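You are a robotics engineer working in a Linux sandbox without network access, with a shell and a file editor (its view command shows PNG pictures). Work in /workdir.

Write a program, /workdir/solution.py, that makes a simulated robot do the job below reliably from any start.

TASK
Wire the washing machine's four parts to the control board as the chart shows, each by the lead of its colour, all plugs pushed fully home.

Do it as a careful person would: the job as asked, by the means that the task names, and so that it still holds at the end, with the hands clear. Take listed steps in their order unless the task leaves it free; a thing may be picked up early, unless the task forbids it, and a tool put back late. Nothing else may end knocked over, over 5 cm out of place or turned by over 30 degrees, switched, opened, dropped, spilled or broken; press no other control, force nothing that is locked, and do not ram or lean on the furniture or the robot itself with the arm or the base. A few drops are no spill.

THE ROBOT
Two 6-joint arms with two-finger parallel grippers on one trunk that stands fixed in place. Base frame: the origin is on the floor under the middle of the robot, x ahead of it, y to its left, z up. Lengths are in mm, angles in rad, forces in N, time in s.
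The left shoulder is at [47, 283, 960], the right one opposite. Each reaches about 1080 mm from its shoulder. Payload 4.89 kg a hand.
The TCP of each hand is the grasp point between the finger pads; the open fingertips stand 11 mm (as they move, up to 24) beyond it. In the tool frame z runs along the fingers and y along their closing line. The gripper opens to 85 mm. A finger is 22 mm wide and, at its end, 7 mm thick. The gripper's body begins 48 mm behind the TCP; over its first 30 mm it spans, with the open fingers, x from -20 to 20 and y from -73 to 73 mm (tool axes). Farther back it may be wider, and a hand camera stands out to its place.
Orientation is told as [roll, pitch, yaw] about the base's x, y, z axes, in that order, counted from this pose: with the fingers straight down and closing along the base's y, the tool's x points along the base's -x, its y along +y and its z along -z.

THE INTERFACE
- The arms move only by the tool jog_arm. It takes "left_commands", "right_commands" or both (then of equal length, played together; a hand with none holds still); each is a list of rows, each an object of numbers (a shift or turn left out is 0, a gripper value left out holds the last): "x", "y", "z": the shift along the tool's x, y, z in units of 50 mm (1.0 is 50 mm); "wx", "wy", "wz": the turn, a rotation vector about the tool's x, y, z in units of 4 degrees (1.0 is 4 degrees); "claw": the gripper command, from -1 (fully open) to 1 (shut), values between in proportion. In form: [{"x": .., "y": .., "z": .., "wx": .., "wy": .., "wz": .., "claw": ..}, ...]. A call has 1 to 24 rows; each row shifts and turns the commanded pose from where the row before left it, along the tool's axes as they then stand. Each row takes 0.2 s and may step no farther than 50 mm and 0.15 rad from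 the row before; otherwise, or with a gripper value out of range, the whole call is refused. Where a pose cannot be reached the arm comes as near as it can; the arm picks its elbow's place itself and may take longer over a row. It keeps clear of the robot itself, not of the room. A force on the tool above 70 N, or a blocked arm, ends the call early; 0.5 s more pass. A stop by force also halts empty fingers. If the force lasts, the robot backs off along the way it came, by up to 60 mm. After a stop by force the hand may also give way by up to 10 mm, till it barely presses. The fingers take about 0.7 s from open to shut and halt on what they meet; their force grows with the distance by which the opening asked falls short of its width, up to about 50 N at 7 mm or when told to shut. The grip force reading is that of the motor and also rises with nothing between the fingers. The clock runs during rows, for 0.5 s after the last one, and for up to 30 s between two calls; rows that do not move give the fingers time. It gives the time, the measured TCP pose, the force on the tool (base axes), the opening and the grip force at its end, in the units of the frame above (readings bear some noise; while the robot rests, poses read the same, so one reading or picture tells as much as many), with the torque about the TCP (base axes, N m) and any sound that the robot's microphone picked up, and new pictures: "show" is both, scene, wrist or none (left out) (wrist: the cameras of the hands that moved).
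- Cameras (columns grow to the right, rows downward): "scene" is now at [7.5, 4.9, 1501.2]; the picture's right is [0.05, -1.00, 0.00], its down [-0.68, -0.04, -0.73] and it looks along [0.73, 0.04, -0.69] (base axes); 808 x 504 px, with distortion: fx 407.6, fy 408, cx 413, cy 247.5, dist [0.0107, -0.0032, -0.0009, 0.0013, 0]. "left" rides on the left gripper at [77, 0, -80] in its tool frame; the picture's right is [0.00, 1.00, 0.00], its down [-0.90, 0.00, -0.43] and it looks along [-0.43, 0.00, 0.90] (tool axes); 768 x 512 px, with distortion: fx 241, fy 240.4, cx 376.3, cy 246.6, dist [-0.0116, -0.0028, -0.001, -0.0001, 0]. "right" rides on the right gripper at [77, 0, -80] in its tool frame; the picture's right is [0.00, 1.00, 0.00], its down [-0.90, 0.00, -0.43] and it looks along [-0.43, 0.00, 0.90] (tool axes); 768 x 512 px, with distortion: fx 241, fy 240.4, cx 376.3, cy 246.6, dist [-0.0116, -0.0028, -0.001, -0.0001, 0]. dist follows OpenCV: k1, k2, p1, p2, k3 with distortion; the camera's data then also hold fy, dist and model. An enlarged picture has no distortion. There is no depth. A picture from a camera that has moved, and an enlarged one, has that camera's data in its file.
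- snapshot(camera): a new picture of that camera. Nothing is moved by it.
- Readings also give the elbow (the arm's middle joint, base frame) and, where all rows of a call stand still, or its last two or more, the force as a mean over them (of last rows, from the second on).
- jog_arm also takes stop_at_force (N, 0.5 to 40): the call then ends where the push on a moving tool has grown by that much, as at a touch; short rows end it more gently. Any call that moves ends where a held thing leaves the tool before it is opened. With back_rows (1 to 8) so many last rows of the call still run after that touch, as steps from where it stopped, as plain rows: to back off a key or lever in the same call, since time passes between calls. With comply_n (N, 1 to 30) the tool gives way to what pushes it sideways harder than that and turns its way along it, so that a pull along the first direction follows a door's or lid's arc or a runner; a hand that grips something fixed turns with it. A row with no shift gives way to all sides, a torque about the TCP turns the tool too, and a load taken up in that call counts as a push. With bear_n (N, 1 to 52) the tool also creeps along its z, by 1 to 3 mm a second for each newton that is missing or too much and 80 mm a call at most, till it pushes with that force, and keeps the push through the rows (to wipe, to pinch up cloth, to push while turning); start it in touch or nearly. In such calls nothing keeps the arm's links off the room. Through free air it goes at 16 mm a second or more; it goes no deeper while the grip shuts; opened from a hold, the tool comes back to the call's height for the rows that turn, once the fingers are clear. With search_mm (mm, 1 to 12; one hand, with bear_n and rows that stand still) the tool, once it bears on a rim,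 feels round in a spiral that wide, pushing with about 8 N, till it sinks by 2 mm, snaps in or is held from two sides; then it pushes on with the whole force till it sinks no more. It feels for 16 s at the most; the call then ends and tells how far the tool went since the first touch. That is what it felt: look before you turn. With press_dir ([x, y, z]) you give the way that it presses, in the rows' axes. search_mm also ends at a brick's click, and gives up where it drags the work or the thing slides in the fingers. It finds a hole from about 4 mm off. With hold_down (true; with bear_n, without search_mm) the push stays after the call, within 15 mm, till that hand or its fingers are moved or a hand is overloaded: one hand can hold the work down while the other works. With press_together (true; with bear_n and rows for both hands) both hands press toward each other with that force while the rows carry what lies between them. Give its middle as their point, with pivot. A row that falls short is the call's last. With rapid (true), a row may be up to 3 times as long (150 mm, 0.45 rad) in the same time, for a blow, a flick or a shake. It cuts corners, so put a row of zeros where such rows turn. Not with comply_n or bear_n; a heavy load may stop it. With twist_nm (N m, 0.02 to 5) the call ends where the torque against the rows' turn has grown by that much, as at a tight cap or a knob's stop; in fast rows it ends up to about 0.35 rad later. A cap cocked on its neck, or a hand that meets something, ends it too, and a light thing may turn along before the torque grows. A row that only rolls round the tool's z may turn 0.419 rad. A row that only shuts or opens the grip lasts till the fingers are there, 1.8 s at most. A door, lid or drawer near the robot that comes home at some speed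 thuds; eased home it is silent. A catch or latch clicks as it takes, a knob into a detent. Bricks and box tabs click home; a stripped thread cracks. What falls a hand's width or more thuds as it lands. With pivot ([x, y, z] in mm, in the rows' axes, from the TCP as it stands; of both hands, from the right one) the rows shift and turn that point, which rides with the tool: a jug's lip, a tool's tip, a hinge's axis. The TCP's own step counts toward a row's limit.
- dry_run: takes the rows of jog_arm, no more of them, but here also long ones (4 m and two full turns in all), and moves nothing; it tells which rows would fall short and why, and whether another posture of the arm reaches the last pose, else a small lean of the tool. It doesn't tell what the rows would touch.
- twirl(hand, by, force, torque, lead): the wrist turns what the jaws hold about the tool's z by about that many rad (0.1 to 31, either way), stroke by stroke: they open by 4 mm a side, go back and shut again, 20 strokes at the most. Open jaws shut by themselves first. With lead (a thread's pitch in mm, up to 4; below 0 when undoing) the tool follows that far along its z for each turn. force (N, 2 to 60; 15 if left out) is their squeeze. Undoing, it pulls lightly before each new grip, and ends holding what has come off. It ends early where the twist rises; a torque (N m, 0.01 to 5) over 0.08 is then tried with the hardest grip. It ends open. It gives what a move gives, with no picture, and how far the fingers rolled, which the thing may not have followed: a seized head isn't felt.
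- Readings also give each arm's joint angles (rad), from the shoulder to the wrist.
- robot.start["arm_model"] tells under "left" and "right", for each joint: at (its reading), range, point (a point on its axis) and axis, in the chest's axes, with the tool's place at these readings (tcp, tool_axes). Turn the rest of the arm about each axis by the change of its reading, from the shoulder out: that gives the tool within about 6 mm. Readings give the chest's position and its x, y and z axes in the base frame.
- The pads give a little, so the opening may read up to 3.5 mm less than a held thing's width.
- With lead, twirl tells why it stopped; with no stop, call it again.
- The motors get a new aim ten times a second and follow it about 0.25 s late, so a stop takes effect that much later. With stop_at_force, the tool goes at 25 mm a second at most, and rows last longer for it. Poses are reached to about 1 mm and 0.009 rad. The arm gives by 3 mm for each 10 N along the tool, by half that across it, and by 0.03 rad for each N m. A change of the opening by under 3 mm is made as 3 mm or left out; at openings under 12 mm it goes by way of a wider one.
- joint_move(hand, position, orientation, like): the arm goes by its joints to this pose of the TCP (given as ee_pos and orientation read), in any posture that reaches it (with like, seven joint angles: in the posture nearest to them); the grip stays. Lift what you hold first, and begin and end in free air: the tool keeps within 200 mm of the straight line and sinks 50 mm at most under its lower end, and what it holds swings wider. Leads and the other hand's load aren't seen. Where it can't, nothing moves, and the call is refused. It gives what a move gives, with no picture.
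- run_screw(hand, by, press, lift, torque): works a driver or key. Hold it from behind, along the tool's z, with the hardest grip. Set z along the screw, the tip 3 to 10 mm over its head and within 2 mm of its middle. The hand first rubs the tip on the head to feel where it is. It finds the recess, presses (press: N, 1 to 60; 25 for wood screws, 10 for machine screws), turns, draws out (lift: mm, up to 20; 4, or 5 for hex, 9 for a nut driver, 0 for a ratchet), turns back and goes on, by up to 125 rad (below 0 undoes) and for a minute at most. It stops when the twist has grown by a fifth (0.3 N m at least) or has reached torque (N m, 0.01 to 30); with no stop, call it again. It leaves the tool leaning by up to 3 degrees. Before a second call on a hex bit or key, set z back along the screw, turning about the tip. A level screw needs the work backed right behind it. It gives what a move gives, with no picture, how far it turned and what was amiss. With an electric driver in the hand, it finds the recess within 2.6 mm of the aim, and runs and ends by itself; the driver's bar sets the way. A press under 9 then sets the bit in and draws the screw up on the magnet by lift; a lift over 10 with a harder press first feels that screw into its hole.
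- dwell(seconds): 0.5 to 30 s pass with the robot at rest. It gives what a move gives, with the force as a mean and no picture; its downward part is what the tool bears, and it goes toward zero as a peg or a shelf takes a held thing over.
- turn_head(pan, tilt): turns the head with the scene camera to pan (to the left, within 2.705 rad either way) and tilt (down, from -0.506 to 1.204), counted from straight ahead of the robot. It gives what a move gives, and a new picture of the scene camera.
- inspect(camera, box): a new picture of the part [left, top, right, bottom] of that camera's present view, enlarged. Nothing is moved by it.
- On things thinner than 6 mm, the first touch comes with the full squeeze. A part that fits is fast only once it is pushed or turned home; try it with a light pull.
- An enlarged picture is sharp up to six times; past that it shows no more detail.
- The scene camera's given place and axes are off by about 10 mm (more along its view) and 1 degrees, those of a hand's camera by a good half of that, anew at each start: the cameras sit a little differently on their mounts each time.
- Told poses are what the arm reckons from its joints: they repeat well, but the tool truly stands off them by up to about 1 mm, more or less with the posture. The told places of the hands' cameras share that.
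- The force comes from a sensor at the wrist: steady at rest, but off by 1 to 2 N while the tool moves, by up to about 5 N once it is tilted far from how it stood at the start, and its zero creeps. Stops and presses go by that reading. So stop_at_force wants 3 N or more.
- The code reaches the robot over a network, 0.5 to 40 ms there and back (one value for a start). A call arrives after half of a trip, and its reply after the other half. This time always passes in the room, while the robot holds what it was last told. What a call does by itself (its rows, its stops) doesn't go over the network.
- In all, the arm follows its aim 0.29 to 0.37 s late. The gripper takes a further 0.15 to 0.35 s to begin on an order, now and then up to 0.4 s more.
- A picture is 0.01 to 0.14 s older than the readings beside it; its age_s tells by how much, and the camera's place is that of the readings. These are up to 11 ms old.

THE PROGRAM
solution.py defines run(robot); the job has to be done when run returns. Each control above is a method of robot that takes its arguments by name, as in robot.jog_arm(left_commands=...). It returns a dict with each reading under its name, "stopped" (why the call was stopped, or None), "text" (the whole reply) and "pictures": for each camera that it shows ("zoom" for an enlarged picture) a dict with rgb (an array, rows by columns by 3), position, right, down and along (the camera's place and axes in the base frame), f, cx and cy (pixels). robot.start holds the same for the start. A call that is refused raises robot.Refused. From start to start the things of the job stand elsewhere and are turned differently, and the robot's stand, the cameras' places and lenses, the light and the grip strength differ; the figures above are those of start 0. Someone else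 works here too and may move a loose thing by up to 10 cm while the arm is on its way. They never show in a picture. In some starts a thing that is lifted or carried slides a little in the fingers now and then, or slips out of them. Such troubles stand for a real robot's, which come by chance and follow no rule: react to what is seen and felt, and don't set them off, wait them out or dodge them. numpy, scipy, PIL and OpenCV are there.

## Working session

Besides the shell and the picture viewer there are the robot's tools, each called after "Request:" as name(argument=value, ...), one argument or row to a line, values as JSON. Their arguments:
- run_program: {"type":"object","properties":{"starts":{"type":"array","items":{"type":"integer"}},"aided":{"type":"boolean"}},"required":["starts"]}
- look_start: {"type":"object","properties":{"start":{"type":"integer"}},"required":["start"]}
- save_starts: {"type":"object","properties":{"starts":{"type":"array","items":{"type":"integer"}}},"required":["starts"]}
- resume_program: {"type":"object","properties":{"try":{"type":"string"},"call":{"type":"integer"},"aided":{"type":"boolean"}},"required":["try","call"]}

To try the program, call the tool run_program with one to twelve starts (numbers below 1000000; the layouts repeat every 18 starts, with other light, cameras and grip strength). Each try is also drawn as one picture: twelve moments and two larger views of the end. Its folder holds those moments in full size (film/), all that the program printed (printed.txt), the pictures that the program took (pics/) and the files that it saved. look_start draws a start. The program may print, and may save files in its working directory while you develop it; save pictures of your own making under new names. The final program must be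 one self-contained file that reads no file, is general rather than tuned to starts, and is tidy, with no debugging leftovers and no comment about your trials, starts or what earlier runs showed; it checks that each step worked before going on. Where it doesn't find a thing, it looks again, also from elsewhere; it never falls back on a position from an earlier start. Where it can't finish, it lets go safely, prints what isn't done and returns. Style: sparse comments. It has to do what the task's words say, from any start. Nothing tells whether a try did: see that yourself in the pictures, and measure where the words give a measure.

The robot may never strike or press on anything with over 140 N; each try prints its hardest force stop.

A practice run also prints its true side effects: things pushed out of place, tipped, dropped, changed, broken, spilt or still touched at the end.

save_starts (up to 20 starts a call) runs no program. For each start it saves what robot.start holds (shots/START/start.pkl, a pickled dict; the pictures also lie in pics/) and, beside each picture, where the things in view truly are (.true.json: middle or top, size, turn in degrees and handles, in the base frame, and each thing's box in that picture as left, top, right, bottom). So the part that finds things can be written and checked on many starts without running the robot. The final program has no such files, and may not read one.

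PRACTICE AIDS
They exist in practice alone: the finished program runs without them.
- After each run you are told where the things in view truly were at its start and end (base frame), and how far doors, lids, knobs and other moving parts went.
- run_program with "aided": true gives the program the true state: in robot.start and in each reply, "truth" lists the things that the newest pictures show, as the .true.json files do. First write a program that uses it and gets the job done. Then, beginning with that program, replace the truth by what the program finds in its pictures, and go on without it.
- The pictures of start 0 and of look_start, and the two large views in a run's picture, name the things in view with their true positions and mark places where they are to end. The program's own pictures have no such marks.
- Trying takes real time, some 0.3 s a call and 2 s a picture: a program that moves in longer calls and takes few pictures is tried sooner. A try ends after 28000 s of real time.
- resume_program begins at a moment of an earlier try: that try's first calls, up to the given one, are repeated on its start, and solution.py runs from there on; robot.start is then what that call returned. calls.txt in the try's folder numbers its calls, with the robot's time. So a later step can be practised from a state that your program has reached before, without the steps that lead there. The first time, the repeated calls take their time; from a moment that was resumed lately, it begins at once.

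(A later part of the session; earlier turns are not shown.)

```bash
cd /workdir && cat src/e_plan.py
```

```text
def stances(plug):
    """The plug's axes, turned so that the fingers close along y and come from z, each with its width."""
    nose = plug.R[:, 0]
    if abs(nose[2]) > 0.75:
        return [(plug @ rolled(roll), 2 * BODY[1 + roll // 90 % 2]) for roll in (0, 180, 90, 270)]
    wide_side_up = abs(plug.R[2, 2]) > abs(plug.R[2, 1])
    return [(Pose(plug.p, plug_axes(bearing(nose), math.asin(nose[2]), 0)), 2 * BODY[1 if wide_side_up else 2])]


def rolled(degrees):
    return Pose(np.zeros(3), plug_axes(0, 0, degrees * DEG))


class Grasp:
    """A way to take a plug, with the hand leaning over its cable; `grip` is the plug in the tool's axes."""

    def __init__(self, arm, stance, width, lean, rise, flipped=False):
        way = -1 if flipped else 1
        R = tool_axes(math.pi * flipped, way * lean * DEG)
        # The fingertip's rear corner dips beside the body; its front corner leaves room for a cable under it.
        corner = np.array([BODY[0] - 6 - 2 * FINGER_HALF_WIDTH * math.cos(lean * DEG), 0, rise + width / 2 - BODY[1] - BODY[2]])
        tool = Pose(corner + R @ [way * FINGER_HALF_WIDTH, 0, -FINGER_TIP], R)
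        self.arm, self.width, self.opening = arm, width, width + 12
        self.kind = (arm.name, lean, flipped)
        self.pose, self.grip = stance @ tool, tool.inverse() @ rolled(0 if width > BODY[1] + BODY[2] else 90)
        self.away = Z if abs(stance.R[2, 0]) < 0.5 else -self.pose.R[:, 2]


def holding_spheres(grip):
    width = 2 * (BODY @ abs(grip.R[1]))
    return np.vstack([hand_spheres(width), np.r_[grip.p, 7], np.r_[grip.at(X * 20), 4]])


def seat_pose(socket, way):
    """A plug that is home in the socket, one way round or the other."""
    wide = socket.R[:, 0] * way
    return Pose(socket.p + Z * BODY[0], np.column_stack([-Z, wide, np.cross(-Z, wide)]))


def reach_cost(spare):
    return max(0.0, 1 - spare / 50) ** 2


def lane_points(start, lane, end, count):
    """Evenly spaced places (u, v) that lead over to a lane, along it and from there to the end."""
    corners = np.array([start[:2], (lane, 0.7 * start[1] + 0.3 * end[1]), (lane, end[1]), end[:2]])
    lengths = np.r_[0, np.cumsum(np.linalg.norm(np.diff(corners, axis=0), axis=1) + 1e-6)]
    count = max(count, math.ceil(lengths[-1] / 18))
    return np.column_stack([np.interp(np.arange(1, count + 1) / count * lengths[-1], lengths, c) for c in corners.T])


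def within(points, centre, radius):
    offsets = points - centre
    return centre + offsets * np.minimum(1, radius / (np.linalg.norm(offsets, axis=-1, keepdims=True) + 1e-6))


def trail(points, tail, last_reach):
    """The track of a lead's far plug as the near one passes the points, and by how much the lead is shoved."""
    track, shove = [tail], 0.0
    for point, reach in zip(points, np.linspace(LEAD_LENGTH, last_reach, len(points))):
        shove = max(shove, reach - np.linalg.norm(track[-1] - point))
        track.append(within(track[-1], point, reach))
    return np.array(track), shove


# `goal` is a socket's index or a pose on the table, `way` the tool's poses from the grasp to just short of it.
Move = collections.namedtuple("Move", "cost grasp goal way")
NO_MOVE = Move(math.inf, None, None, None)
Crossing = collections.namedtuple("Crossing", "upper lower place")


def cheapest(*moves):
    return min(moves, key=lambda move: move.cost)


class Planner(Cell):
    """Chooses grasps and ways. The leads are springy, so they are pulled, never shoved or twisted if it can be helped."""

    def __init__(self, robot):
        super().__init__(robot)
        self.wiring, self.leads, self.other_leads, self.other_plugs, self.crossings = {}, {}, {}, {}, []
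        self.setbacks = collections.Counter()
        self.prospects = {}

    def anchor(self, colour):
        """The socket that holds one end of the lead, or None."""
        return next((k for k in self.wiring[colour] if k in self.plugged), None)

    def free_sockets(self, colour):
        return [k for k in self.wiring[colour] if k not in self.plugged]

    def covered(self, colour):
        return any(crossing.lower == colour for crossing in self.crossings)

    def outward(self, socket):
        """The way along the row from the lead's other socket to this one; the hand leans that way."""
        partner = next(sum(pair) - socket for pair in self.wiring.values() if socket in pair)
        return np.sign(SOCKET_ROW[socket] - SOCKET_ROW[partner])

    def leans_inward(self, pose, socket):
        return pose.R[:, 2] @ self.panel.R[:, 1] * self.outward(socket) > 0

    def hindrance(self, colour):
        """How much the lead, once wired, is in the way of the knuckles and the camera at the other free sockets."""
        own, total = SOCKET_ROW[list(self.wiring[colour])], 0
        for k in set(range(len(SOCKET_ROW))) - set(self.plugged) - set(self.wiring[colour]):
            knuckle, camera = SOCKET_ROW[k] + self.outward(k) * np.array([60, 140])
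            total += (own.min() < knuckle < own.max()) + 2 * (abs(own - camera).min() < 25)
        return total

    def place(self, pose):
        return self.panel.local(pose.p)[:2]

    def lying(self, place, yaw):
        return self.panel @ Pose([*place, BODY[2] - SOCKET_OVER_TABLE], plug_axes(yaw, 0, 0))

    def sprung(self, anchor, angle):
        """How the free plug comes to lie when its lead points that way from the socket."""
        place = (Y * SOCKET_ROW[anchor] + level(angle) * LEAD_SPAN)[:2]
        return self.lying(place, angle + math.copysign(12 * DEG, angle))

    def crowding(self, colour, plug):
        """0 where the fingers' places beside the plug are free, 1 where a cable lies there, more for a plug."""
        spots = self.panel.local(plug.at([[x, 0, 0] for x in (-12, 0)]))[:, :2]
        cable, body = (others[colour].query(spots)[0].min() for others in (self.other_leads, self.other_plugs))
        return float(np.clip((34 - cable) / 12, 0, 1) + 4 * np.clip((38 - body) / 10, 0, 1))

    def place_cost(self, colour, plug):
        u, v = self.place(plug)
        on_panel = np.clip(min(u - PANEL_FRONT + 45, PANEL_END + 45 - abs(v)) / 12, 0, 3)
        return self.crowding(colour, plug) + on_panel + max(0, self.table_edge + 65 - u) / 12

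    def trail_cost(self, colour, track, shove):
        brushed = np.linalg.norm(np.diff(track, axis=0), axis=1) @ (self.other_leads[colour].query(track[1:])[0] < 12)
        return min(brushed / 150, 0.8) + max(0, shove - 35) / 20

    def grasps(self, colour, plug, leans, flips=(False,)):
        """Grasps that an arm can make, each with its cost; the first lean is the best."""
        found, rise = [], 5.5 if self.crowding(colour, plug) > 0.3 else 2.5
        for (stance, width), arm, lean, flipped in itertools.product(stances(plug), self.arms, leans, flips):
            for higher in (0, 3):
                grasp = Grasp(arm, stance, width, lean, rise + higher, flipped)
                spare = min(self.spare_reach(arm, grasp.pose.shifted(grasp.away * up), hand_spheres(grasp.opening), 0.5)
                            for up in (0, 70))
                if spare > 8:
                    found.append((reach_cost(spare) + abs(lean - leans[0]) / 30 + higher / 6 + self.setbacks[colour, grasp.kind], grasp))
                if spare > 8 or arm.linkage.solve(grasp.pose)[1] < 8:
                    break
        return found

    def at_gate(self, home):
        return home.shifted(self.panel.R[:, 0] * GATE + Z * (CARRY_HEIGHT - SOCKET_OVER_TABLE - BODY[0]))

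    def homes(self, colour, arm, grip, target):
        """The tool's poses, with their costs, for a plug held like this that is home in the target socket."""
        twisted = 0.8 + self.hindrance(colour)
        for way in (1, -1):
            pose = seat_pose(self.socket(target), way) @ grip.inverse()
            spare = min(self.spare_reach(arm, p, hand_spheres(30), 0.3) for p in (pose, pose.shifted(-35 * pose.R[:, 2])))
            if spare > 4:
                yield reach_cost(spare) + twisted * self.leans_inward(pose, target), pose

    def insertions(self, colour, plug, target):
        """Cost, grasp and home pose for each way to put the plug straight into the target socket."""
        grasps = self.grasps(colour, plug, (58, 64, 52, 46, 40, 34))
        grasps += [(cost + 2.5, grasp) for cost, grasp in self.grasps(colour, plug, (36, 42, 30), (True,))]
        return sorted(((cost + extra + (spin_between(grasp.pose.R, home.R) / 2) ** 2, grasp, home) for cost, grasp in grasps
                       for extra, home in self.homes(colour, grasp.arm, grasp.grip, target)), key=lambda option: option[0])

    def prospect(self, colour, anchor, angle):
        """The cost of the lead's second plug if the lead comes to point that way from its first socket."""
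        total = 3.0 * (angle * self.outward(anchor) > 0)
        for step in (math.floor(angle / (5 * DEG)), math.ceil(angle / (5 * DEG))):
            if (anchor, step) not in self.prospects:
                options = self.insertions(colour, self.sprung(anchor, step * 5 * DEG), sum(self.wiring[colour]) - anchor)
                self.prospects[anchor, step] = min([option[0] for option in options] + [8.0])
            total += self.prospects[anchor, step] / 2
        return total + self.place_cost(colour, self.sprung(anchor, angle))

    def best_lane(self, colour, plug, tail, target):
        """Cost and lane for pulling a lead to the target socket, by where that leaves its other plug."""
        if tail is None:
            return 0.0, GATE
        found, socket = [], np.array([0, SOCKET_ROW[target]])
        for lane in np.arange(GATE, self.table_edge + 35, -24):
            track, shove = trail(lane_points(self.place(plug), lane, socket, 16), self.place(tail), LEAD_SPAN)
            cost = self.trail_cost(colour, track, shove)
            found.append((cost + (self.prospect(colour, target, bearing(track[-1] - socket)) if cost < 5 else 8), lane))
        return min(found)

    def wirings(self, colour, plug, tail, limit):
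        """Cost, grasp, target, home pose and lane for each way to plug this end in that costs less than the limit."""
        found = []
        for target in self.free_sockets(colour):
            cost, lane = self.best_lane(colour, plug, tail, target)
            cost += self.crowding(colour, plug)
            if cost < limit:
                found += [(cost + extra + 4 * (tail is not None and self.leans_inward(home, target)), grasp, target, home, lane)
                          for extra, grasp, home in self.insertions(colour, plug, target)]
        return sorted((option for option in found if option[0] < limit), key=lambda option: option[0])

    def carry_way(self, colour, arm, start, grip, lane, goal):
        """Tool poses that take a held plug up, along the lane and over the goal, or None."""
        u, _, z = self.panel.local((start @ grip).p)
        forward = min(GATE - u, 0) if u < PANEL_FRONT else 0
        lifted = start.shifted(self.panel.R @ [forward, 0, max(CARRY_HEIGHT - SOCKET_OVER_TABLE - z, 0)])
        turns = len(line(Pose(goal.p, start.R), goal, 1.0))
        points = lane_points(self.place(lifted @ grip), lane, self.place(goal @ grip), turns)
        if self.anchor(colour) is not None:
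            points = within(points, np.array([0, SOCKET_ROW[self.anchor(colour)]]), LEAD_SPAN + 2)
        heights = np.linspace((lifted @ grip).p[2], self.table + CARRY_HEIGHT, len(points)) - self.panel.p[2]
        axes = [pose.R for pose in line(Pose(np.zeros(3), start.R), Pose(X * (len(points) - 1e-6), goal.R), 1.0)]
        poses = line(start, lifted, 12.0) + [Pose(self.panel.at([*point, z]) - R @ grip.p, R) for point, z, R in zip(points, heights, axes)]
        return poses if self.passable(arm, [start] + poses, holding_spheres(grip), 1) else None

    def resting_places(self, colour, plug, tail):
        """Cost and pose of the places on the table from which the lead's wiring can go on, the best first."""
        anchor, found = self.anchor(colour), []
        if anchor is not None:
            side = np.sign(SOCKET_ROW[self.free_sockets(colour)[0]] - SOCKET_ROW[anchor])
            for angle in side * np.arange(107.5, 140, 5) * DEG:
                cost = self.prospect(colour, anchor, angle) + self.setbacks[colour, round(angle, 2)]
                found.append((cost, self.lying(self.place(self.sprung(anchor, angle)), angle)))
            return sorted(found, key=lambda option: option[0])
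        start, end, states = self.place(plug), self.place(tail), []
        for place in itertools.product(np.arange(-100, self.table_edge + 55, -30), span(480, 40.0)):
            track, shove = trail(lane_points(start, place[0], place, 4), end, LEAD_LENGTH)
            yaw = bearing(place - track[-1])
            rest = self.lying(place, yaw)
            trailed = tail if np.linalg.norm(track[-1] - end) < 30 else self.lying(track[-1], yaw + math.pi)
            cost = self.trail_cost(colour, track, shove) + self.place_cost(colour, rest) + np.linalg.norm(place - start) / 800
            states.append((cost + 2 - 2 * rest.R[:, 0] @ unit(plug.p - tail.p), rest, trailed))
        limit = 16.0
        for cost, rest, trailed in sorted(states, key=lambda state: state[0]):
            options = [option for ends in ((rest, trailed), (trailed, rest)) if cost < limit
                       for option in self.wirings(colour, *ends, limit - cost)[:1]]
            if options:
                found.append((cost + min(option[0] for option in options), rest))
                limit = min(limit, found[-1][0] + 0.3)
        return sorted(found, key=lambda option: option[0])

    def set_down(self, colour, arm, start, grip, rest):
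        """The tool's pose that lays the held plug at `rest`, and the way there; or None."""
        for roll in (0, 180, 90, 270):
            pose = (rest @ rolled(roll) @ grip.inverse()).shifted(Z * (2.5 if roll % 180 else 1.0))
            if pose.R[2, 2] < -0.3 and abs(pose.R[2, 1]) < 0.2 and self.spare_reach(arm, pose, hand_spheres(32), -1) > 8:
                way = self.carry_way(colour, arm, start, grip, self.place(rest)[0], pose)
                if way:
                    return pose, way
        return None

    def direct_move(self, colour, plug, tail):
        for cost, grasp, target, home, lane in self.wirings(colour, plug, tail, 16.0):
            way = self.carry_way(colour, grasp.arm, grasp.pose, grasp.grip, lane, self.at_gate(home))
            if way:
                return Move(cost, grasp, target, way)
        return NO_MOVE

    def shifting_move(self, colour, plug, places):
        """The best way to lay the plug down at one of the places."""
        grasps = self.grasps(colour, plug, (15, 0, 35, 55), (False, True))
        base = 1.3 + self.crowding(colour, plug) + 0.5 * self.setbacks[colour, "shifted"] ** 2
        for (cost, grasp), (extra, rest) in sorted(itertools.product(grasps, places), key=lambda pair: pair[0][0] + pair[1][0]):
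            landing = self.set_down(colour, grasp.arm, grasp.pose, grasp.grip, rest)
            if landing:
                return Move(base + cost + extra, grasp, *landing)
        return NO_MOVE

    def uncrossed_places(self, colour, plug):
        """Where the plug may be laid to swing its end of the lead off the lead that it lies on."""
        own = [crossing for crossing in self.crossings if colour in crossing[:2]]
        nearest = min(own, key=lambda crossing: np.linalg.norm(crossing.place - self.place(plug)), default=None)
        if nearest is None or nearest.upper != colour:
            return []
        end, under = self.place(plug) - nearest.place, self.leads[nearest.lower] - nearest.place
        length = np.linalg.norm(end)
        beside = under[(under @ end > 20 * length) & (np.linalg.norm(under, axis=1) < length + 20)]
        if len(beside) == 0:
            return []
        along, found = unit(beside.mean(0)), []
        across = -unit(end - along * (end @ along))
        for margin in (42, 30):
            offset = (beside @ across).max() + margin
            swung = along * math.sqrt(max(length ** 2 - offset ** 2, 30 ** 2)) + across * offset
            rest = self.lying(nearest.place + swung, bearing(unit(swung) + along))
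            found.append((2 + (42 - margin) / 30 + self.place_cost(colour, rest), rest))
        return found

    def seating_move(self, colour, plug, socket):
        """A grasp high up on a plug that stands in its socket."""
        options = self.grasps(colour, plug.shifted(Z * 3), (58, 66, 50, 42))
        return cheapest(NO_MOVE, *(Move(cost, grasp, socket, []) for cost, grasp in options))

    def best_move(self, colour, plug, tail):
        """A lead that lies under another waits if it can, since it would take the other along onto the board."""
        move = self.direct_move(colour, plug, tail)
        if move.cost > 1.8:
            move = cheapest(move, self.shifting_move(colour, plug, self.resting_places(colour, plug, tail)))
        delay = self.hindrance(colour) + 12 * self.covered(colour)
        move = move._replace(cost=move.cost + delay)
        if tail is not None and delay > 3:
            move = cheapest(move, self.shifting_move(colour, plug, self.uncrossed_places(colour, plug)))
        return move
```

```bash
cd /workdir && cat src/f_look.py src/g_job.py
```

```text
class Spotter(Planner):
    """Finds the plugs: on the table, in the fingers and in their sockets."""

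    def __init__(self, robot):
        super().__init__(robot)
        self.fixtures, self.eyes = {}, []

    def rough_pose(self, view, point, colour):
        """A plug's likely pose from one far picture: in its socket, over the table's edge, on the panel or on the table."""
        for k in self.wiring[colour]:
            seat = seat_pose(self.socket(k), 1).shifted(Z * 3)
            if np.linalg.norm(along_sight(view, point, Z, seat.p) - seat.p) < 16:
                return None if k in self.plugged else seat
        u, v, _ = self.panel.local(point)
        if u < self.table_edge - 15:
            slope = self.panel @ Pose([self.table_edge, 0, BODY[2] - SOCKET_OVER_TABLE], plug_axes(math.pi, -0.9, 0))
            return Pose(along_sight(view, point, slope.R[:, 2], slope.p), slope.R)
        if u > PANEL_FRONT + 10 and abs(v) < PANEL_END + 5:
            point = along_sight(view, point, Z, self.panel.p + Z * (BODY[2] - SOCKET_OVER_PANEL))
        guesses = [Pose(point, plug_axes(yaw * DEG, 0, 0)) for yaw in range(0, 360, 20)]
        plug = fit_plug([Silhouette(view, point, colour, 40.0, 0.4)], guesses, [30, 30, 1, 0.01, 0.01, 1])[0][0]
        behind = grid(np.arange(-45, -24, 1.0), span(14, 1.0))
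        return max((plug, Pose(plug.p, turned(Z * math.pi) @ plug.R)), key=lambda pose: colour_mask(view.sample(pose.at(behind)), colour).sum())

    def from_above(self, arm, shift):
        self.fly(arm, self.within_reach(arm, self.panel @ Pose([shift - 100, arm.side * 220, 300], tool_axes(math.pi, 10 * DEG))))
        view = self.snapshot(arm.name)
        self.park(arm)
        return view

    def look_over_table(self, shift=None):
        """Rough poses of the loose plugs by colour, from the head or, with a shift, from the hands; notes where the leads lie."""
        for arm in self.arms:
            self.park(arm)
        halves = [self.zoom("scene", [self.panel.at([u, arm.side * v, -40]) for u in (-300, 100) for v in (-20, 620)], 20)
                  if shift is None else self.from_above(arm, shift) for arm in self.arms[::-1]]
        flat = grid(np.arange(-400, 170, 1.0), span(680, 1.0)) + Z * (BODY[2] - SOCKET_OVER_TABLE)
        places, left = self.panel.at(flat), flat[..., 1] > 0
        image = np.where(left[..., None], halves[1].sample(places), halves[0].sample(places))
        over_panel = (flat[..., 0] > PANEL_FRONT + 3) & (abs(flat[..., 1]) < PANEL_END + 25)
        plugs, masks = {}, {}
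        for colour in COLOURS:
            mask = cv2.morphologyEx(colour_mask(image, colour), cv2.MORPH_CLOSE, disc(1))
            if shift is None:
                mask &= 1 - self.fixtures.setdefault(colour, cv2.dilate(mask & over_panel, disc(3)) & (abs(flat[..., 1]) < PANEL_END))
            masks[colour] = mask & ~over_panel
            count, _, stats, middles = cv2.connectedComponentsWithStats(cv2.erode(mask, disc(5), borderValue=0))
            found = [np.rint(middles[k]).astype(int) for k in np.argsort(-stats[:, cv2.CC_STAT_AREA])
                     if k > 0 and 15 < stats[k, cv2.CC_STAT_AREA] < 900]
            poses = [self.rough_pose(halves[int(left[i, j])], places[i, j], colour) for j, i in found[:4]]
            plugs[colour] = [pose for pose in poses if pose is not None]
        self.eyes = [view.pose.p for view in halves]
        self.leads = {colour: flat[::2, ::2][mask[::2, ::2] > 0][:, :2] for colour, mask in masks.items()}
        self.crossings = [Crossing(upper, lower, flat[pixel][:2]) for upper, lower, pixel in find_crossings(masks)
                          if self.free_sockets(upper) and self.free_sockets(lower)]
        for colour in COLOURS:
            others, nowhere = [c for c in COLOURS if c != colour], [[1e4, 1e4]]
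            self.other_leads[colour] = cKDTree(np.vstack([self.leads[c] for c in others] + nowhere))
            self.other_plugs[colour] = cKDTree([self.place(plug @ Pose(X * x, np.eye(3)))
                                                for c in others for plug in plugs[c] for x in (0, 15)] + nowhere)
        return plugs

    def viewpoints(self, arm, point):
        """Poses from which the hand's camera looks at the point from several sides."""
        for u, v, tilt in ((-45, 130, 0), (-45, -130, 0), (-140, 0, -20), (40, 0, 15), (-120, 110, -15), (-120, -110, -15)):
            axes = self.panel.R @ tool_axes(math.pi, tilt * DEG)
            eye = np.r_[(point + self.panel.R @ [u, arm.side * v, 0])[:2], 0]
            place = np.r_[(eye - axes @ self.brackets[arm.name].p)[:2], self.cruise]
            yield self.within_reach(arm, Pose(place, axes))

    def look_closely(self, near, colour):
        """The plug's pose from several pictures by the nearer hand, or None."""
        def plausible(place):
            off_sight = min(np.linalg.norm(np.cross(place - near, unit(near - eye))) for eye in self.eyes)
            return (off_sight < 25 and np.linalg.norm(place - near) < 120 and self.clearance(place[None], 0) > 0.5
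                    and all(np.linalg.norm(place - self.holes[k] - Z * BODY[0]) > 15 for k in self.plugged))

        arm, views = max(self.arms, key=lambda a: a.side * near[1]), []
        self.use(arm)
        for pose in self.viewpoints(arm, near):
            if self.route(arm, pose) is not None:
                self.fly(arm, pose)
                views.append(self.zoom(arm.name, near, 55))
                if len(views) > 2:
                    plug, share = locate_plug(views[-3:], near, colour, self.table, plausible)
                    if plug is None or share > max(0.74 - 0.08 * len(views), 0.36):
                        return plug
        return None

    def look_again(self, arm, plug):
        """The plug's pose as the hand's camera sees it just before the grasp, or None if it is gone."""
        guesses = [plug.shifted([dx, dy, 0]) for dx in span(6, 1.2) for dy in span(6, 1.2)]
        plug, share = fit_plug([Edges(self.zoom(arm.name, plug.p, 38), plug.p)], guesses, [5, 5, 0.1, 0.005, 0.005, 0.1])[0]
        return plug if share > 0.48 else None

    def measure_grip(self, arm, grip):
        """The held plug's pose in the tool's axes, or None; it may have slid or tipped since `grip` was taken."""
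        held = arm.pose @ grip
        view, closing = self.zoom(arm.name, held.p, 30), arm.pose.R[:, 1]
        across = unit(np.cross(closing, held.p - view.pose.p))
        pinched = (EDGE_PARTS == "body") & (abs(np.cross(FACE_A, FACE_B) @ grip.R[1]) < 0.5)
        pads = Pose(Z * 20, np.eye(3))
        guesses = [(arm.pose @ Pose(pads.p, turned(Y * tip * DEG)) @ pads.inverse() @ grip).shifted(across * slide)
                   for slide in span(10, 1) for tip in span(28, 4)]
        fits = fit_plug([Edges(view, held.p)], guesses, [10, 1, 0.6, 0.005, 0.2, 0.05],
                        np.column_stack([across, closing, np.cross(across, closing)]), 1.0 - pinched)
        plug, share = max(fits, key=lambda fit: fit[1] - 0.2 * abs(angle_about(closing, held.R[:, 0], fit[0].R[:, 0])))
        return arm.pose.inverse() @ plug if share > 0.45 else None

    def gap_under(self, view, target):
        """How far a plug stands proud of the socket, or None if none is made out there."""
        seat = seat_pose(self.socket(target), 1)
        plug, share = fit_plug([Edges(view, seat.p)], [seat.shifted(Z * gap) for gap in range(12)],
                               [0.5, 0.5, 10, 0.01, 0.01, 0.02], trust=1.0 * (EDGE_PARTS != "nose"))[0]
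        return plug.p[2] - seat.p[2] if share > 0.3 else None

    def is_home(self, target, colour):
        """Looks from the front whether a plug of that colour sits right down on the socket."""
        middle = self.holes[target] + Z * BODY[0]
        arm = max(self.arms, key=lambda a: a.side * middle[1])
        self.use(arm)
        for aside in (0, 45, -45):
            pose = Pose(middle + self.panel.R @ [-85, aside, 35], self.panel.R @ tool_axes(math.pi, -35 * DEG))
            if self.route(arm, pose) is not None:
                self.fly(arm, pose)
                view = self.zoom(arm.name, middle, 30)
                face = view.sample(middle + (grid(span(7, 1), span(5, 1))[..., ::-1] - X * BODY[1]) @ self.panel.R.T)
                gap = self.gap_under(view, target)
                if gap is not None and colour_mask(face, colour).mean() > 0.4:
                    return gap < 2.4
        return False


class Wirer(Spotter):
    """Picks the plugs up, carries them to their sockets and pushes them home."""

    def __init__(self, robot):
        super().__init__(robot)
        self.misses = []

    def pick(self, grasp, plug, colour):
        """Closes the fingers on the plug; returns its pose in the tool's axes."""
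        arm = grasp.arm
        self.use(arm)
        arm.open_to(grasp.opening)
        self.fly(arm, grasp.pose.shifted(grasp.away * 70), grasp.pose.shifted(grasp.away * 32))
        seen = self.look_again(arm, plug)
        if seen is None:
            self.misses.append(plug.p)
            raise Trouble(f"the {colour} plug isn't where it was")
        pose = seen @ plug.inverse() @ grasp.pose
        arm.follow(line(arm.aim, pose.shifted(grasp.away * 20), 8.0))
        arm.follow(line(arm.aim, pose, 3.0), stop_at_force=7)
        if np.linalg.norm(arm.pose.p - pose.p) > 3 or abs(arm.shut() - grasp.width) > 1.4:
            width = arm.opening
            self.let_go(arm, grasp.opening, grasp.away * 45)
            raise Trouble(f"no clean grip on the {colour} plug (opening {width:.0f} mm)")
        arm.heard_snap = False
        grip = arm.pose.inverse() @ pose @ grasp.grip
        return Pose(grip.p * [1, 0, 1], grasp.grip.R)

    def let_go(self, arm, opening, away):
        arm.open_to(opening)
        arm.travel(line(arm.aim, arm.aim.shifted(away), 10.0))

    def carry(self, arm, poses):
        went = arm.travel(poses)
        if not arm.holds_plug:
            raise Trouble("the plug has slipped out of the fingers")
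        if not went:
            raise Trouble(f"the {arm.name} arm was stopped: {arm.reply['stopped']}")

    def lay_down(self, arm, pose, way):
        self.carry(arm, way + line(way[-1], pose.shifted(Z * 16), 12.0))
        arm.follow(line(arm.aim, pose, 3.0), stop_at_force=6)
        self.let_go(arm, arm.opening + 12, Z * 50)

    def put_back(self, arm, grip, colour, tail):
        """Lays a plug that couldn't go in on the table in front of the panel."""
        held = arm.aim @ grip
        fallback = [(0, self.lying((-120, self.place(held)[1]), yaw * DEG)) for yaw in range(0, 360, 30)]
        for _, rest in self.resting_places(colour, held, tail) + fallback:
            landing = self.set_down(colour, arm, arm.aim, grip, rest)
            if landing:
                return self.lay_down(arm, *landing)
        self.let_go(arm, arm.opening + 12, Z * 50)

    def enter(self, arm, grip, socket):
        """Comes in low from the front and lowers the nose into the hole, feeling for it if need be."""
        def nose():
            return socket.local((arm.pose @ grip).at(NOSE_TIP * X))

        home = max((seat_pose(socket, way) @ grip.inverse() for way in (1, -1)), key=lambda pose: np.trace(pose.R.T @ arm.aim.R))
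        if self.spare_reach(arm, home, hand_spheres(30), -1.5) < 1:
            return False
        gate, over = self.at_gate(home), home.shifted(Z * (NOSE_LENGTH + 4))
        arm.follow(line(arm.aim, over.shifted(socket.R[:, 0] * (GATE + 20)), 8.0))
        if arm.follow(line(arm.aim, over, 5.0), stop_at_force=12):
            arm.follow(line(arm.aim, home.shifted(Z * (NOSE_LENGTH - 11)), 1.5), stop_at_force=12)
            if nose()[2] > -2.6 and arm.holds_plug:
                arm.press_down(20, 3, search_mm=5)
            if nose()[2] < -2.6 and np.linalg.norm(nose()[:2]) < 7 and arm.holds_plug:
                return True
        up = arm.aim.shifted(Z * max(gate.p[2] - arm.aim.p[2], 0))
        self.carry(arm, line(arm.aim, up, 5.0) + line(up, gate, 10.0))
        return False

    def withdraw(self, arm):
        """Takes the empty hand out to the front: on the way up, a knuckle would hook the leads that arch over it."""
        for rise, force in ((0, 8), (-12, 8), (24, 8), (20, 14), (20, 20)):
            u, _, z = self.panel.local(arm.aim.p)
            if u < GATE - 10 or arm.aim.p[2] > self.cruise - 10:
                return
            step = arm.aim.shifted(Z * rise)
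            poses = line(arm.aim, step, 5.0) + line(step, step.shifted(self.panel.R[:, 0] * (GATE - 25 - u)), 5.0)
            if self.passable(arm, [arm.aim] + poses, hand_spheres(arm.opening), -3):
                arm.travel(poses, stop_at_force=force)

    def leave_plug(self, arm, socket):
        """Lets go of a seated plug, draws the fingers past its side and takes the hand out."""
        start, outward = arm.aim, unit(-arm.aim.R[:, 2] * [1, 1, 0])
        lower, upper = fingertip_corners(start) - socket.p
        clear = start.shifted(outward * (BODY[2] + 3 - upper @ outward) + Z * max(20 - lower[2], 0))
        corners = [start] + [clear.shifted(self.panel.R @ [u, 0, z]) for u, z in ((-2, 0), (-30, 0), (-55, -20), (GATE - 25, -20))]
        arm.open_to(27)
        arm.travel([pose for a, b in zip(corners, corners[1:]) for pose in line(a, b, 5.0)], stop_at_force=8)
        self.withdraw(arm)

    def press_on_back(self, arm, socket):
        """Pushes with the fingertips on the plug's back, astride its sleeve, so that nothing can slide."""
        above = arm.aim.shifted(socket.p + Z * (2 * BODY[0] + NOSE_LENGTH) - fingertip_corners(arm.aim)[0])
        arm.open_to(24)
        if arm.travel(line(arm.aim, above, 4.0), stop_at_force=12):
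            arm.open_to(8)
            arm.press_down(52, 8)
            arm.press_down(2, 3)

    def push_home(self, arm, target, colour):
        """Pushes straight down, harder each time, till the plug snaps; then lets go and draws back to the front."""
        for force in (30, 38):
            arm.press_down(force)
            if arm.heard_snap or arm.reply["stopped"]:
                break
        arm.press_down(2, 3)
        if not arm.heard_snap:
            self.press_on_back(arm, self.socket(target))
        self.plugged[target] = colour
        self.prospects.clear()
        self.leave_plug(arm, self.socket(target))
        if not arm.heard_snap and not self.is_home(target, colour):
            del self.plugged[target]
            raise Trouble(f"the {colour} plug hasn't gone home")

    def plug_in(self, move, grip, colour, tail):
        arm = move.grasp.arm
        self.carry(arm, move.way)
        for _ in range(2):
            measured = self.measure_grip(arm, grip)
            if measured is not None and self.enter(arm, measured, self.socket(move.goal)):
                return self.push_home(arm, move.goal, colour)
        self.put_back(arm, grip, colour, tail)
        raise Trouble(f"the {colour} plug hasn't found its socket")

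    def standing_in(self, plug, colour):
        """The socket of its own that the plug stands in without being home, or None."""
        return next((k for k in self.free_sockets(colour) if abs(plug.R[2, 0]) > 0.85
                     and np.linalg.norm(plug.p - self.holes[k] - Z * (NOSE_TIP - 7)) < 9), None)

    def ends(self, colour, spots):
        """Each loose plug of the lead with its other loose plug, or with None."""
        if self.anchor(colour) is not None:
            return [(spot, None) for spot in spots]
        return [(spot, next((s for s in spots if s is not spot), spot @ Pose(-X * LEAD_LENGTH, turned(Z * math.pi))))
                for spot in spots]

    def urgency(self, colour, spot, tail):
        """The lower, the sooner this end is gone for."""
        doubt = 5 * sum(np.linalg.norm(spot.p - place) < 25 for place in self.misses) + self.setbacks[colour] / 2
        if self.standing_in(spot, colour) is not None:
            return doubt
        return doubt + min(self.best_move(colour, spot, tail).cost, 30)

    def next_end(self):
        """The loose end to go for; a lead that is begun is finished before the next."""
        left = [colour for colour in COLOURS if self.free_sockets(colour)]
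        for shift in (None, 0, 110, -80):
            spots = self.look_over_table(shift)
            begun = [c for c in left if self.anchor(c) is not None and self.setbacks[c] < 5 and not self.covered(c)]
            ends = [(colour, *pair) for colour in begun or left for pair in self.ends(colour, spots[colour])
                    if sum(np.linalg.norm(pair[0].p - place) < 25 for place in self.misses) < 2]
            if ends:
                return ends[0] if len(ends) == 1 else min(ends, key=lambda end: self.urgency(*end))
        self.setbacks.update(3 * begun)
        raise Trouble("no loose plug is in sight")

    def attempt(self, colour, spot, tail):
        """One go at a loose plug: into its socket if it can, else to a better place."""
        plug = self.look_closely(spot.p, colour)
        if plug is None:
            self.misses.append(spot.p)
            raise Trouble(f"the {colour} plug can't be made out")
        socket = self.standing_in(plug, colour)
        if socket is not None and plug.R[2, 0] > 0:
            plug = plug @ Pose(np.zeros(3), turned(Y * math.pi))
        move = self.best_move(colour, plug, tail) if socket is None else self.seating_move(colour, plug, socket)
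        if move.grasp is None:
            self.misses.append(spot.p)
            raise Trouble(f"the {colour} plug can't be reached")
        self.setbacks[colour, move.grasp.kind] += 0.6
        grip = self.pick(move.grasp, plug, colour)
        if socket is not None:
            self.push_home(move.grasp.arm, socket, colour)
        elif isinstance(move.goal, Pose):
            self.setbacks[colour, "shifted"] += 1
            self.lay_down(move.grasp.arm, move.goal, move.way)
        else:
            self.plug_in(move, grip, colour, tail)
        self.setbacks[colour, move.grasp.kind] -= 0.6

    def prepare(self):
        for arm in self.arms:
            self.park(arm)
        self.find_panel()
        labels = self.survey()
        self.align_scene_camera()
        self.find_table_edge()
        self.wiring = self.read_wiring(labels)

    def advance(self):
        """Takes the next step; tells whether the job is done."""
        if not self.wiring:
            self.prepare()
        elif len(self.plugged) < len(SOCKET_ROW):
            end = self.next_end()
            self.setbacks[end[0]] += 1
            self.attempt(*end)
            self.setbacks[end[0]] -= 1
        else:
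            self.plugged = {k: colour for k, colour in sorted(self.plugged.items()) if self.is_home(k, colour)}
            self.prospects.clear()
            return len(self.plugged) == len(SOCKET_ROW)
        return False

    def stand_clear(self):
        for arm in self.arms:
            try:
                if arm.opening < 22:
                    arm.open_to(30)
                if self.wiring:
                    self.withdraw(arm)
                self.park(arm)
            except (Trouble, self.robot.Refused) as trouble:
                print(trouble)

    def wire(self):
        for _ in range(30):
            try:
                if self.advance():
                    break
            except (Trouble, self.robot.Refused) as trouble:
                print(trouble)
                self.stand_clear()
        self.stand_clear()
        undone = [colour for colour in COLOURS if not self.wiring or self.free_sockets(colour)]
        print(f"not wired: {', '.join(undone)}" if undone else "all four leads are wired")


def run(robot):
    Wirer(robot).wire()
```

```bash
cd /workdir && cat dev/debug.py dev/sum.py dev/over.py dev/plan0.py dev/base.py dev/x1.py dev/c2.py dev/p3.py; ls runs dev
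```

```text
# ---- debug hooks
np.set_printoptions(precision=1, suppress=True, linewidth=200)
import functools, time as _time, pickle as _pk
_W = [None]
_F = open('trace.txt', 'w')
def _pl(v):
    c = _W[0]; e = Rotation.from_matrix(c.panel.R.T @ v.R).as_euler('xyz') / DEG; p = c.panel.local(v.p)
    return f"({p[0]:.0f},{p[1]:.0f},{p[2] + 47:.0f}|{e[2]:.0f},{-e[1]:.0f},{e[0]:.0f})"
def _f(v):
    if isinstance(v, Pose): return _pl(v)
    if isinstance(v, Move): return f"Move({v.cost:.1f} {_f(v.grasp)} {_f(v.goal @ v.grasp.grip if isinstance(v.goal, Pose) else v.goal)})"
    if isinstance(v, Grasp): return f"{v.arm.name[0]}{v.kind[1]}{'f' if v.kind[2] else ''}w{v.width:.0f}"
    if isinstance(v, Arm): return v.name
    if isinstance(v, View): return 'view'
    if isinstance(v, (tuple, list)): return '(' + ', '.join(_f(x) for x in v[:6]) + ')'
    if isinstance(v, float): return f'{v:.2f}'
    return str(v)
def _out(*a): print(*a, file=_F, flush=True)
_print = print
def print(*a, **k):
    _print(*a, **k)
    if not k: _print('PRINT', *a, file=_F, flush=True)
class _Spy:
    def __init__(s, r): s.r, s.start, s.n, s.truth, s.clock, s.Refused = r, r.start, 0, None, 0, r.Refused
    def __getattr__(s, k):
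        f = getattr(s.r, k)
        def g(**kw):
            r = f(**kw); s.n += 1; s.clock = r.get('clock', s.clock)
            if r.get('truth'): s.truth = r['truth']
            ex = [l for l in r['text'].split('\n') if l.startswith(('heard', 'stopped', 'the '))]
            if k == 'jog_arm':
                h = 'left' if 'left_commands' in kw else 'right'
                if ex or r['stopped'] or kw.get('bear_n', 0) > 2:
                    _out(f'      [{s.n}]', kw.get('bear_n', ''), np.array(r[h + '_ee_pos']), 'F', np.array(r[h + '_wrist_force']), 'o', r[h + '_opening'], ' / '.join(e[:90] for e in ex))
            return r
        return g
def _log(*a): _out(f'[{_W[0].robot.n} {_W[0].robot.clock:.0f}s]', *a)
def _trace(cls, name, args=True, after=None):
    f = getattr(cls, name)
    def g(self, *a, **k):
        try: r = f(self, *a, **k)
        except Trouble as t:
            _log(name, 'TROUBLE', t); raise
        _log(name, _f(a) if args else '', '->', _f(r) if after is None else after(self, a, r))
        return r
    setattr(cls, name, g)
_fit = fit_plug; _shares = []
def fit_plug(*a, **k):
    r = _fit(*a, **k); _shares.append(r[0]); return r
def _truth(self, p):
    t = [t for t in self.robot.truth or [] if 'plug' in t['name']]
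    if not t or p is None: return ''
    t = min(t, key=lambda t: np.linalg.norm(t['centre'] - p.p))
    return f"err {p.at(3 * X) - t['centre']} true {t['yaw']} {t['tilt']} {t['foot_top_z']}"
def _g(g): return 'None' if g is None else f"{g.p} {math.atan2(g.R[0, 0], g.R[2, 0]) / DEG:.1f}"
def _vd(v):
    d = dict(v.__dict__); d['told'] = (v.told.p, v.told.R); d['pose'] = (v.pose.p, v.pose.R)
    d['rgb'] = cv2.imencode('.png', v.rgb)[1].tobytes(); return d
def _save(kind, **d):
    c = _W[0]; d['truth'] = c.robot.truth; d['call'] = c.robot.n
    d.update(panel=(c.panel.p, c.panel.R), holes=c.holes, plugged=dict(c.plugged), edge=c.table_edge)
    _pk.dump(d, open(f'rec_{c.robot.n:03d}_{kind}.pkl', 'wb'))
_Z = []
_zoom = Cell.zoom
def _zoom2(self, *a):
    _Z.append(_zoom(self, *a)); del _Z[:-3]; return _Z[-1]
Cell.zoom = _zoom2
def _over(s, a, r):
    if not a or a[0] is None: _save('over', views=[_vd(v) for v in _Z[-2:]])
    return ' '.join(c[0] + ':' + ''.join(_f(p) for p in ps) for c, ps in r.items() if ps) + ' X ' + ' '.join(f'{a[0]}/{b[0]}{p}' for a, b, p in s.crossings)
def _again(s, a, r):
    _save('again', view=_vd(_Z[-1]), plug=(a[1].p, a[1].R))
    return f"{_shares[-1][0].p - a[1].p} {_shares[-1][1]:.2f} {_truth(s, r)}"
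def _held(s, a, r):
    _save('held', view=_vd(_Z[-1]), tool=(a[0].pose.p, a[0].pose.R), grip=(a[1].p, a[1].R), arm=a[0].name)
    return f"{_g(a[1])} => {_g(r)} {_shares[-1][1]:.2f} open {a[0].opening} {_truth(s, r and a[0].pose @ r)}"
def _gap(s, a, r):
    _save('gap', view=_vd(a[0]), target=a[1])
    return f"{a[1]} {_f(r)} {_shares[-1][1]:.2f}"
_lp = locate_plug
def locate_plug(views, near, colour, table, taken):
    r = _lp(views, near, colour, table, taken); _log('locate', _f(r), _truth(_W[0], r[0]))
    _save('loose', views=[_vd(v) for v in views], near=near, colour=colour, table=table, out=r[0] and (r[0].p, r[0].R)); return r
_trace(Spotter, 'look_over_table', False, _over)
_trace(Spotter, 'look_again', False, _again)
_trace(Spotter, 'measure_grip', False, _held)
_trace(Spotter, 'gap_under', False, _gap)
_trace(Spotter, 'is_home')
_trace(Wirer, 'pick', False, lambda s, a, r: f"{_f(a[0])} open {a[0].arm.opening} F {a[0].arm.reply[a[0].arm.name + '_finger_force']} dgrip {r.p - a[0].grip.p}")
_trace(Wirer, 'enter', False, lambda s, a, r: f"{r} tip {a[2].local((a[0].pose @ a[1]).at(NOSE_TIP * X))} spare {a[0].linkage.solve(a[0].pose)[1]:.0f}")
_trace(Wirer, 'push_home', False, lambda s, a, r: f"{a[1]} snap {a[0].heard_snap}")
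_trace(Wirer, 'press_on_back', False, lambda s, a, r: f"corner {a[1].local(fingertip_corners(a[0].pose)[0])} open {a[0].opening}")
_trace(Wirer, 'lay_down', False, lambda s, a, r: '')
_trace(Wirer, 'put_back', False, lambda s, a, r: '')
_trace(Cell, 'survey', False, lambda s, a, r: f"{s.panel.p}")
_att = Wirer.attempt
def _attempt(self, *a, **k):
    _log('ATTEMPT', _f(a))
    bm = self.best_move
    def best(*b):
        m = bm(*b); _log(_f(m)); return m
    self.best_move = best
    try: return _att(self, *a, **k)
    finally: del self.best_move
Wirer.attempt = _attempt
_init = Wirer.__init__
def _init2(self, robot):
    _init(self, _Spy(robot)); _W[0] = self
Wirer.__init__ = _init2
# one line per step of each run's trace
import sys,re,glob
for R in sys.argv[1:]:
    out=[];cur=''
    for l in open(R+'/trace.txt'):
        l=l.strip(); n=re.match(r'\[(\d+)',l); n=n and n.group(1)
        if 'ATTEMPT' in l: out.append(cur); cur=f"@{n} "+re.search(r'ATTEMPT \((\w)',l).group(1)
        elif ' locate ' in l: m=re.search(r'locate \((None|\(.*?\)), ([-\d.]+)',l); cur+=f" {m.group(1)}{m.group(2)}"
        elif ' Move(' in l: cur+=' '+l[l.index('Move(')+5:-1]
        elif 'look_again' in l: m=re.search(r'\[([^\]]*)\] ([-\d.]+)',l[l.index('->'):]); v=[float(x) for x in m.group(1).split()]; cur+=f" la{m.group(2)}"+(f"{v[:2]}" if max(map(abs,v))>1.5 else '')
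        elif 'pick  ->' in l: cur+=' o'+re.search(r'open (\S+)',l).group(1)
        elif 'measure_grip' in l:
            m=re.search(r'-> \[(.*?)\].*=> (None|\[(.*?)\] \S+) ([-\d.]+)',l)
            d=[round(float(b)-float(a),1) for a,b in zip(m.group(1).split(),m.group(3).split())] if m.group(3) else None
            a=[float(x) for x in re.findall(r'\] (-?[\d.]+)',l[l.index('->'):])]; cur+=(f' tip{a[1]-a[0]:.0f}' if m.group(3) and abs(a[1]-a[0])>4 else '')
            cur+=f" mg{m.group(4)}"+(str(d) if d is None or max(map(abs,d))>1.5 else '')
        elif 'enter  ->' in l:
            m=re.search(r'-> (\w+) tip \[(.*?)\]',l); v=[float(x) for x in m.group(2).split()]; cur+=f" e{v[2]:.0f}"+('' if m.group(1)=='True' and max(map(abs,v[:2]))<1.6 else f"{m.group(1)}{v[:2]}")
        elif re.match(r'\[\d+\] ',l):
            b=re.match(r'\[\d+\] (\d*) ?\[',l).group(1); h=re.search(r'heard: ([^/]*)',l); st=re.search(r'stopped[^:]*: (.{0,40})',l)
            cur+=(f" b{b}" if b else '')+(f" <{h.group(1).strip()}>" if h else '')+(f" STOP@{n}"+('' if 'changed by' in st.group(1) else f"({st.group(1)})") if st else '')
        elif 'PRINT' in l: cur+=' !! '+l[6:]
        elif 'press_on_back' in l: cur+=' BACK'+l.split('corner')[1]
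        elif 'put_back' in l: cur+=' PUTBACK'
        elif 'gap_under' in l: m=l.split('-> ')[1].split(); cur+=f" g{m[0]}:{m[1]}/{m[2]}"
    print('==',R,l[:60]); print('\n'.join(o for o in out+[cur] if o))
# top views of the table from the rec_*_over files: python3 dev/over.py RUN call call ...
exec(open('/workdir/dev/off.py').read())
run=sys.argv[1]; fs=sorted(glob.glob(f'/workdir/runs/{run}/rec_*_over.pkl')); ims=[]
calls=[int(a) for a in sys.argv[2:]]
for f in fs:
    n=int(f.split('_')[-2])
    if calls and n not in calls: continue
    d=rec(f); P=Pose(*d['panel'])
    flat=grid(np.arange(160,-380,-1.6),-span(620,1.6))+Z*(7.5-47); pl=P.at(flat)
    im=np.where((flat[...,1]>0)[...,None],d['views'][1].sample(pl),d['views'][0].sample(pl))
    ims.append(label(np.clip(im,0,255).astype(np.uint8)[:,:,::-1],str(n)))
sheet(ims,2)
exec(open('/workdir/dev/off.py').read())
for f in ('d_cell','e_plan','f_look','g_job'): exec(open(f'/workdir/src/{f}.py').read())
class FakeRobot:
    def __init__(s,i): s.start=pickle.load(open(f'/workdir/shots/{i}/start.pkl','rb'))
def planner(i,cls=None):
    c=(cls or Wirer)(FakeRobot(i)); d=rec(f'/workdir/dev/cells/{i}.pkl')
    c.panel,c.holes,c.table_edge=Pose(*d['panel']),d['holes'],d['edge']; c.views=d['views']
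    c.wiring={'red': (3, 0), 'yellow': (2, 6), 'green': (5, 7), 'blue': (4, 1)}
    c.park=lambda a:None
    it=itertools.cycle(c.views); c.zoom=lambda *a:next(it)
    return c
def from_run(run,call):
    c=planner(int(run.split('start')[1])%18)
    fs=sorted(glob.glob(f'/workdir/runs/{run}/rec_*_over.pkl'))
    for f in (fs[0],[f for f in fs if int(f.split('_')[-2])<=call][-1]):
        d=rec(f); c.panel,c.holes,c.table_edge,c.plugged=Pose(*d['panel']),d['holes'],d['edge'],d['plugged']; c.views=d['views']
        it=itertools.cycle(c.views); c.zoom=lambda *a:next(it)
        sp=c.look_over_table()
    return c,sp
def pp(c,P): 
    u,v=c.place(P); return f"({u:.0f},{v:.0f},{bearing(c.panel.R.T@P.R[:,0])/DEG:.0f})"
import math, pickle, time
import numpy as np, cv2
from scipy.spatial.transform import Rotation as Rot
R0=np.diag([-1.,1.,-1.])
def rpy2R(o): return Rot.from_euler('xyz',o).as_matrix()@R0
def R2rpy(R): return Rot.from_matrix(R@R0).as_euler('xyz')
def rot(axis,deg):
    a=np.array(axis,float); return Rot.from_rotvec(a/np.linalg.norm(a)*math.radians(deg)).as_matrix()
X,Y,Z=np.eye(3)
class Bot:
    def __init__(s,robot):
        s.r=robot; s.last=robot.start; s.cmd={h:s.pose(h) for h in ('left','right')}; s.quiet=False
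    def pose(s,h): return np.array(s.last[h+'_ee_pos'],float),rpy2R(s.last[h+'_orientation'])
    def rows(s,h,p,R,step=40.,turn=0.13,claw=None,frm=None):
        p0,Rs=frm or s.cmd[h]
        p=np.array(p,float)
        w=Rot.from_matrix(Rs.T@R).as_rotvec()
        n=max(1,int(math.ceil(max(np.linalg.norm(p-p0)/step,np.linalg.norm(w)/turn))))
        out=[]
        for i in range(n):
            Ri=Rs@Rot.from_rotvec(w*i/n).as_matrix()
            d=Ri.T@(p-p0)/n/50; ww=np.degrees(w/n)/4
            r=dict(x=d[0],y=d[1],z=d[2],wx=ww[0],wy=ww[1],wz=ww[2])
            r={k:float(v) for k,v in r.items()}
            if claw is not None: r['claw']=claw
            out.append(r)
        return out
    def move(s,h,p,R,step=40.,turn=0.13,claw=None,**kw):
        rows=s.rows(h,p,R,step,turn,claw)
        for i in range(0,len(rows),24):
            s.last=s.r.jog_arm(**{h+'_commands':rows[i:i+24]},**kw)
            if s.last['stopped']: break
        q,Q=s.pose(h)
        s.cmd[h]=(q,Q) if s.last['stopped'] else (np.array(p,float),R)
        if not s.quiet: print(h,'->',np.round(p,1),'err',np.round(q-p,1),np.round(np.degrees(Rot.from_matrix(Q@R.T).as_rotvec()),2),'F',s.last[h+'_wrist_force'],'t',s.last['clock'],s.last['stopped'] or '')
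        return s.last
    def claw(s,h,c,n=1,**kw):
        s.last=s.r.jog_arm(**{h+'_commands':[{'claw':c}]*n},**kw)
        print(h,'claw',c,s.last[h+'_opening'],s.last[h+'_finger_force'],s.last[h+'_wrist_force'])
        return s.last
    def zoom_at(s,cam,P,half_px,pic=None):
        pic=pic or s.r.snapshot(camera=cam)['pictures'][cam]
        d=np.array(P,float)-pic['position']
        u=pic['cx']+pic['f']*(d@pic['right'])/(d@pic['along']); v=pic['cy']+pic['f']*(d@pic['down'])/(d@pic['along'])
        H,W=pic['rgb'].shape[:2]
        hx=half_px; hy=half_px*H/W
        u=min(max(u,hx),W-hx); v=min(max(v,hy),H-hy)
        return s.r.inspect(camera=cam,box=[int(u-hx),int(v-hy),int(u+hx),int(v+hy)])

def grasp_pose(c,n,a,back=13.,clear=1.):
    n=np.array(n,float); a=math.radians(a)
    z=n*math.sin(a)-Z*math.cos(a); x=n*math.cos(a)+Z*math.sin(a)
    R=np.c_[x,np.cross(z,x),z]
    corner=np.array([c[0],c[1],740+clear])+n*(12-back)
    return corner+11*x-23.5*z,R
def extra(r):
    return [l for l in r['text'].split('\n') if not l.startswith(('left_','right_','chest','head','clock','left joints','right joints'))]
def run(robot):
    b=Bot(robot)
    pic=robot.snapshot(camera='scene')['pictures']['scene']
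    def shot(): b.zoom_at('scene',[830,-100,850],110,pic)
    p,R=b.pose('right')
    b.move('right',p+[0,0,24],R,5,stop_at_force=8)
    b.move('right',p+[-65,0,24],R,5,stop_at_force=8)
    b.move('right',p+[-65,0,-15],R,5,stop_at_force=8); shot()
    b.move('right',p+[-70,0,-45],R,5,stop_at_force=8); shot()
    b.move('right',p+[-100,0,-45],R,5,stop_at_force=8); shot()
    b.move('right',p+[-130,0,-45],R,5,stop_at_force=8); shot()
exec(open('/workdir/dev/plan0.py').read())
for i in range(18):
    c=planner(i); sp=c.look_over_table(); print(i,[(a[0],b[0],p) for a,b,p in c.crossings])
    for col in COLOURS:
        for s in sp[col]:
            for cost,rest in c.uncrossed_places(col,s)[:1]: print('    ',col,pp(c,s),'->',pp(c,rest),round(cost,1))
# simulate the plan with the trail model
exec(open('/workdir/dev/plan0.py').read())
def pp(c,P): 
    u,v=c.place(P); return f"({u:.0f},{v:.0f},{bearing(c.panel.R.T@P.R[:,0])/DEG:.0f})"
for i in map(int,sys.argv[1:]):
    c=planner(i); sp=c.look_over_table(); print('\n==',i,c.panel.p[:2].round(),end=' ')
    for step in range(16):
        if len(c.plugged)==8: break
        def seg(a,b): return np.linspace(c.place(a),c.place(b),150)
        for col in COLOURS:
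            c.other_plugs[col]=cKDTree([c.place(p@Pose(X*x,np.eye(3))) for k in COLOURS if k!=col for p in sp[k] for x in (0,15)]+[[1e4,1e4]]); c.other_leads[col]=cKDTree(np.vstack([seg(*sp[k]) for k in COLOURS if k!=col and len(sp[k])==2]+[[1e4,1e4]]))
        t=time.time()
        c.look_over_table=lambda *a:sp; col,plug,tail=c.next_end(); t1=time.time()-t
        m=c.best_move(col,plug,tail)
        if m.grasp is None: print('  STUCK',col,pp(c,plug)); break
        c.crossings=[x for x in c.crossings if x.upper!=col]
        end=m.way[-1]@m.grasp.grip
        pts=[c.place(p@m.grasp.grip) for p in m.way]
        if isinstance(m.goal,Pose):
            rest=m.goal@m.grasp.grip; rest=c.lying(c.place(rest),bearing(c.panel.R.T@rest.R[:,0]))
            if tail is not None:
                tr,_=trail(pts,c.place(tail),LEAD_LENGTH)
                if np.linalg.norm(tr[-1]-c.place(tail))>30: tail=c.lying(tr[-1],bearing(tr[-1]-c.place(rest)))
                sp[col]=[rest,tail]
            else: sp[col]=[rest]
            c.setbacks[col,'shifted']+=1
            d=f'S{pp(c,rest)}'
        else:
            spin=spin_between(m.grasp.pose.R,m.way[-1].R)/DEG
            if tail is not None:
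                tr,_=trail(pts+[np.array([0,SOCKET_ROW[m.goal]])],c.place(tail),LEAD_SPAN)
                sp[col]=[c.sprung(m.goal,bearing(tr[-1]-[0,SOCKET_ROW[m.goal]]))]
            else: sp[col]=[]
            c.plugged[m.goal]=col; c.prospects.clear()
            d=f'>{m.goal}'+(f' SPIN{spin:.0f}' if abs(spin)>80 else '')
        print(f"{col[0]}{pp(c,plug)} {m.grasp.arm.name[0]}{m.grasp.kind[1]}{'f' if m.grasp.kind[2] else ''} {m.cost:.1f} {d}",end=' | ')
dev:
all18.py
base.py
c1.py
c2.py
cells
cross.py
debug.py
e1.py
e2.py
e3.py
e4.py
e5.py
h1.py
h2.py
h3.py
h4.py
h5.py
h6.py
h7.py
h8.py
h9.py
k1.py
kin.py
last.sh
mont.py
off.py
ov.py
over.py
p1.py
p2.py
p3.py
p4.py
panels.pkl
plan0.py
recs.py
scenes.py
sum.py
t1.py
t2.py
t3.py
t4.py
t5.py
t6.py
t7.py
vis0.py
x1.py

runs:
002_start0
003_start0
004_start0
005_start0
006_start0
007_start0
008_start0
009_start0
009_start1
009_start2
009_start3
010_start1
011_start1
012_start0
012_start1
012_start2
012_start3
012_start4
012_start5
012_start6
012_start7
012_start8
013_start10
013_start11
013_start12
013_start13
013_start14
013_start15
013_start16
013_start17
013_start9
014_start9
015_start9
016_start9
017_start9
018_start0
018_start3
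018_start4
019_start18
019_start33
020_start19
020_start20
020_start22
020_start23
020_start24
020_start26
020_start28
020_start29
020_start30
020_start32
020_start34
020_start35
021_start22
022_start22
```

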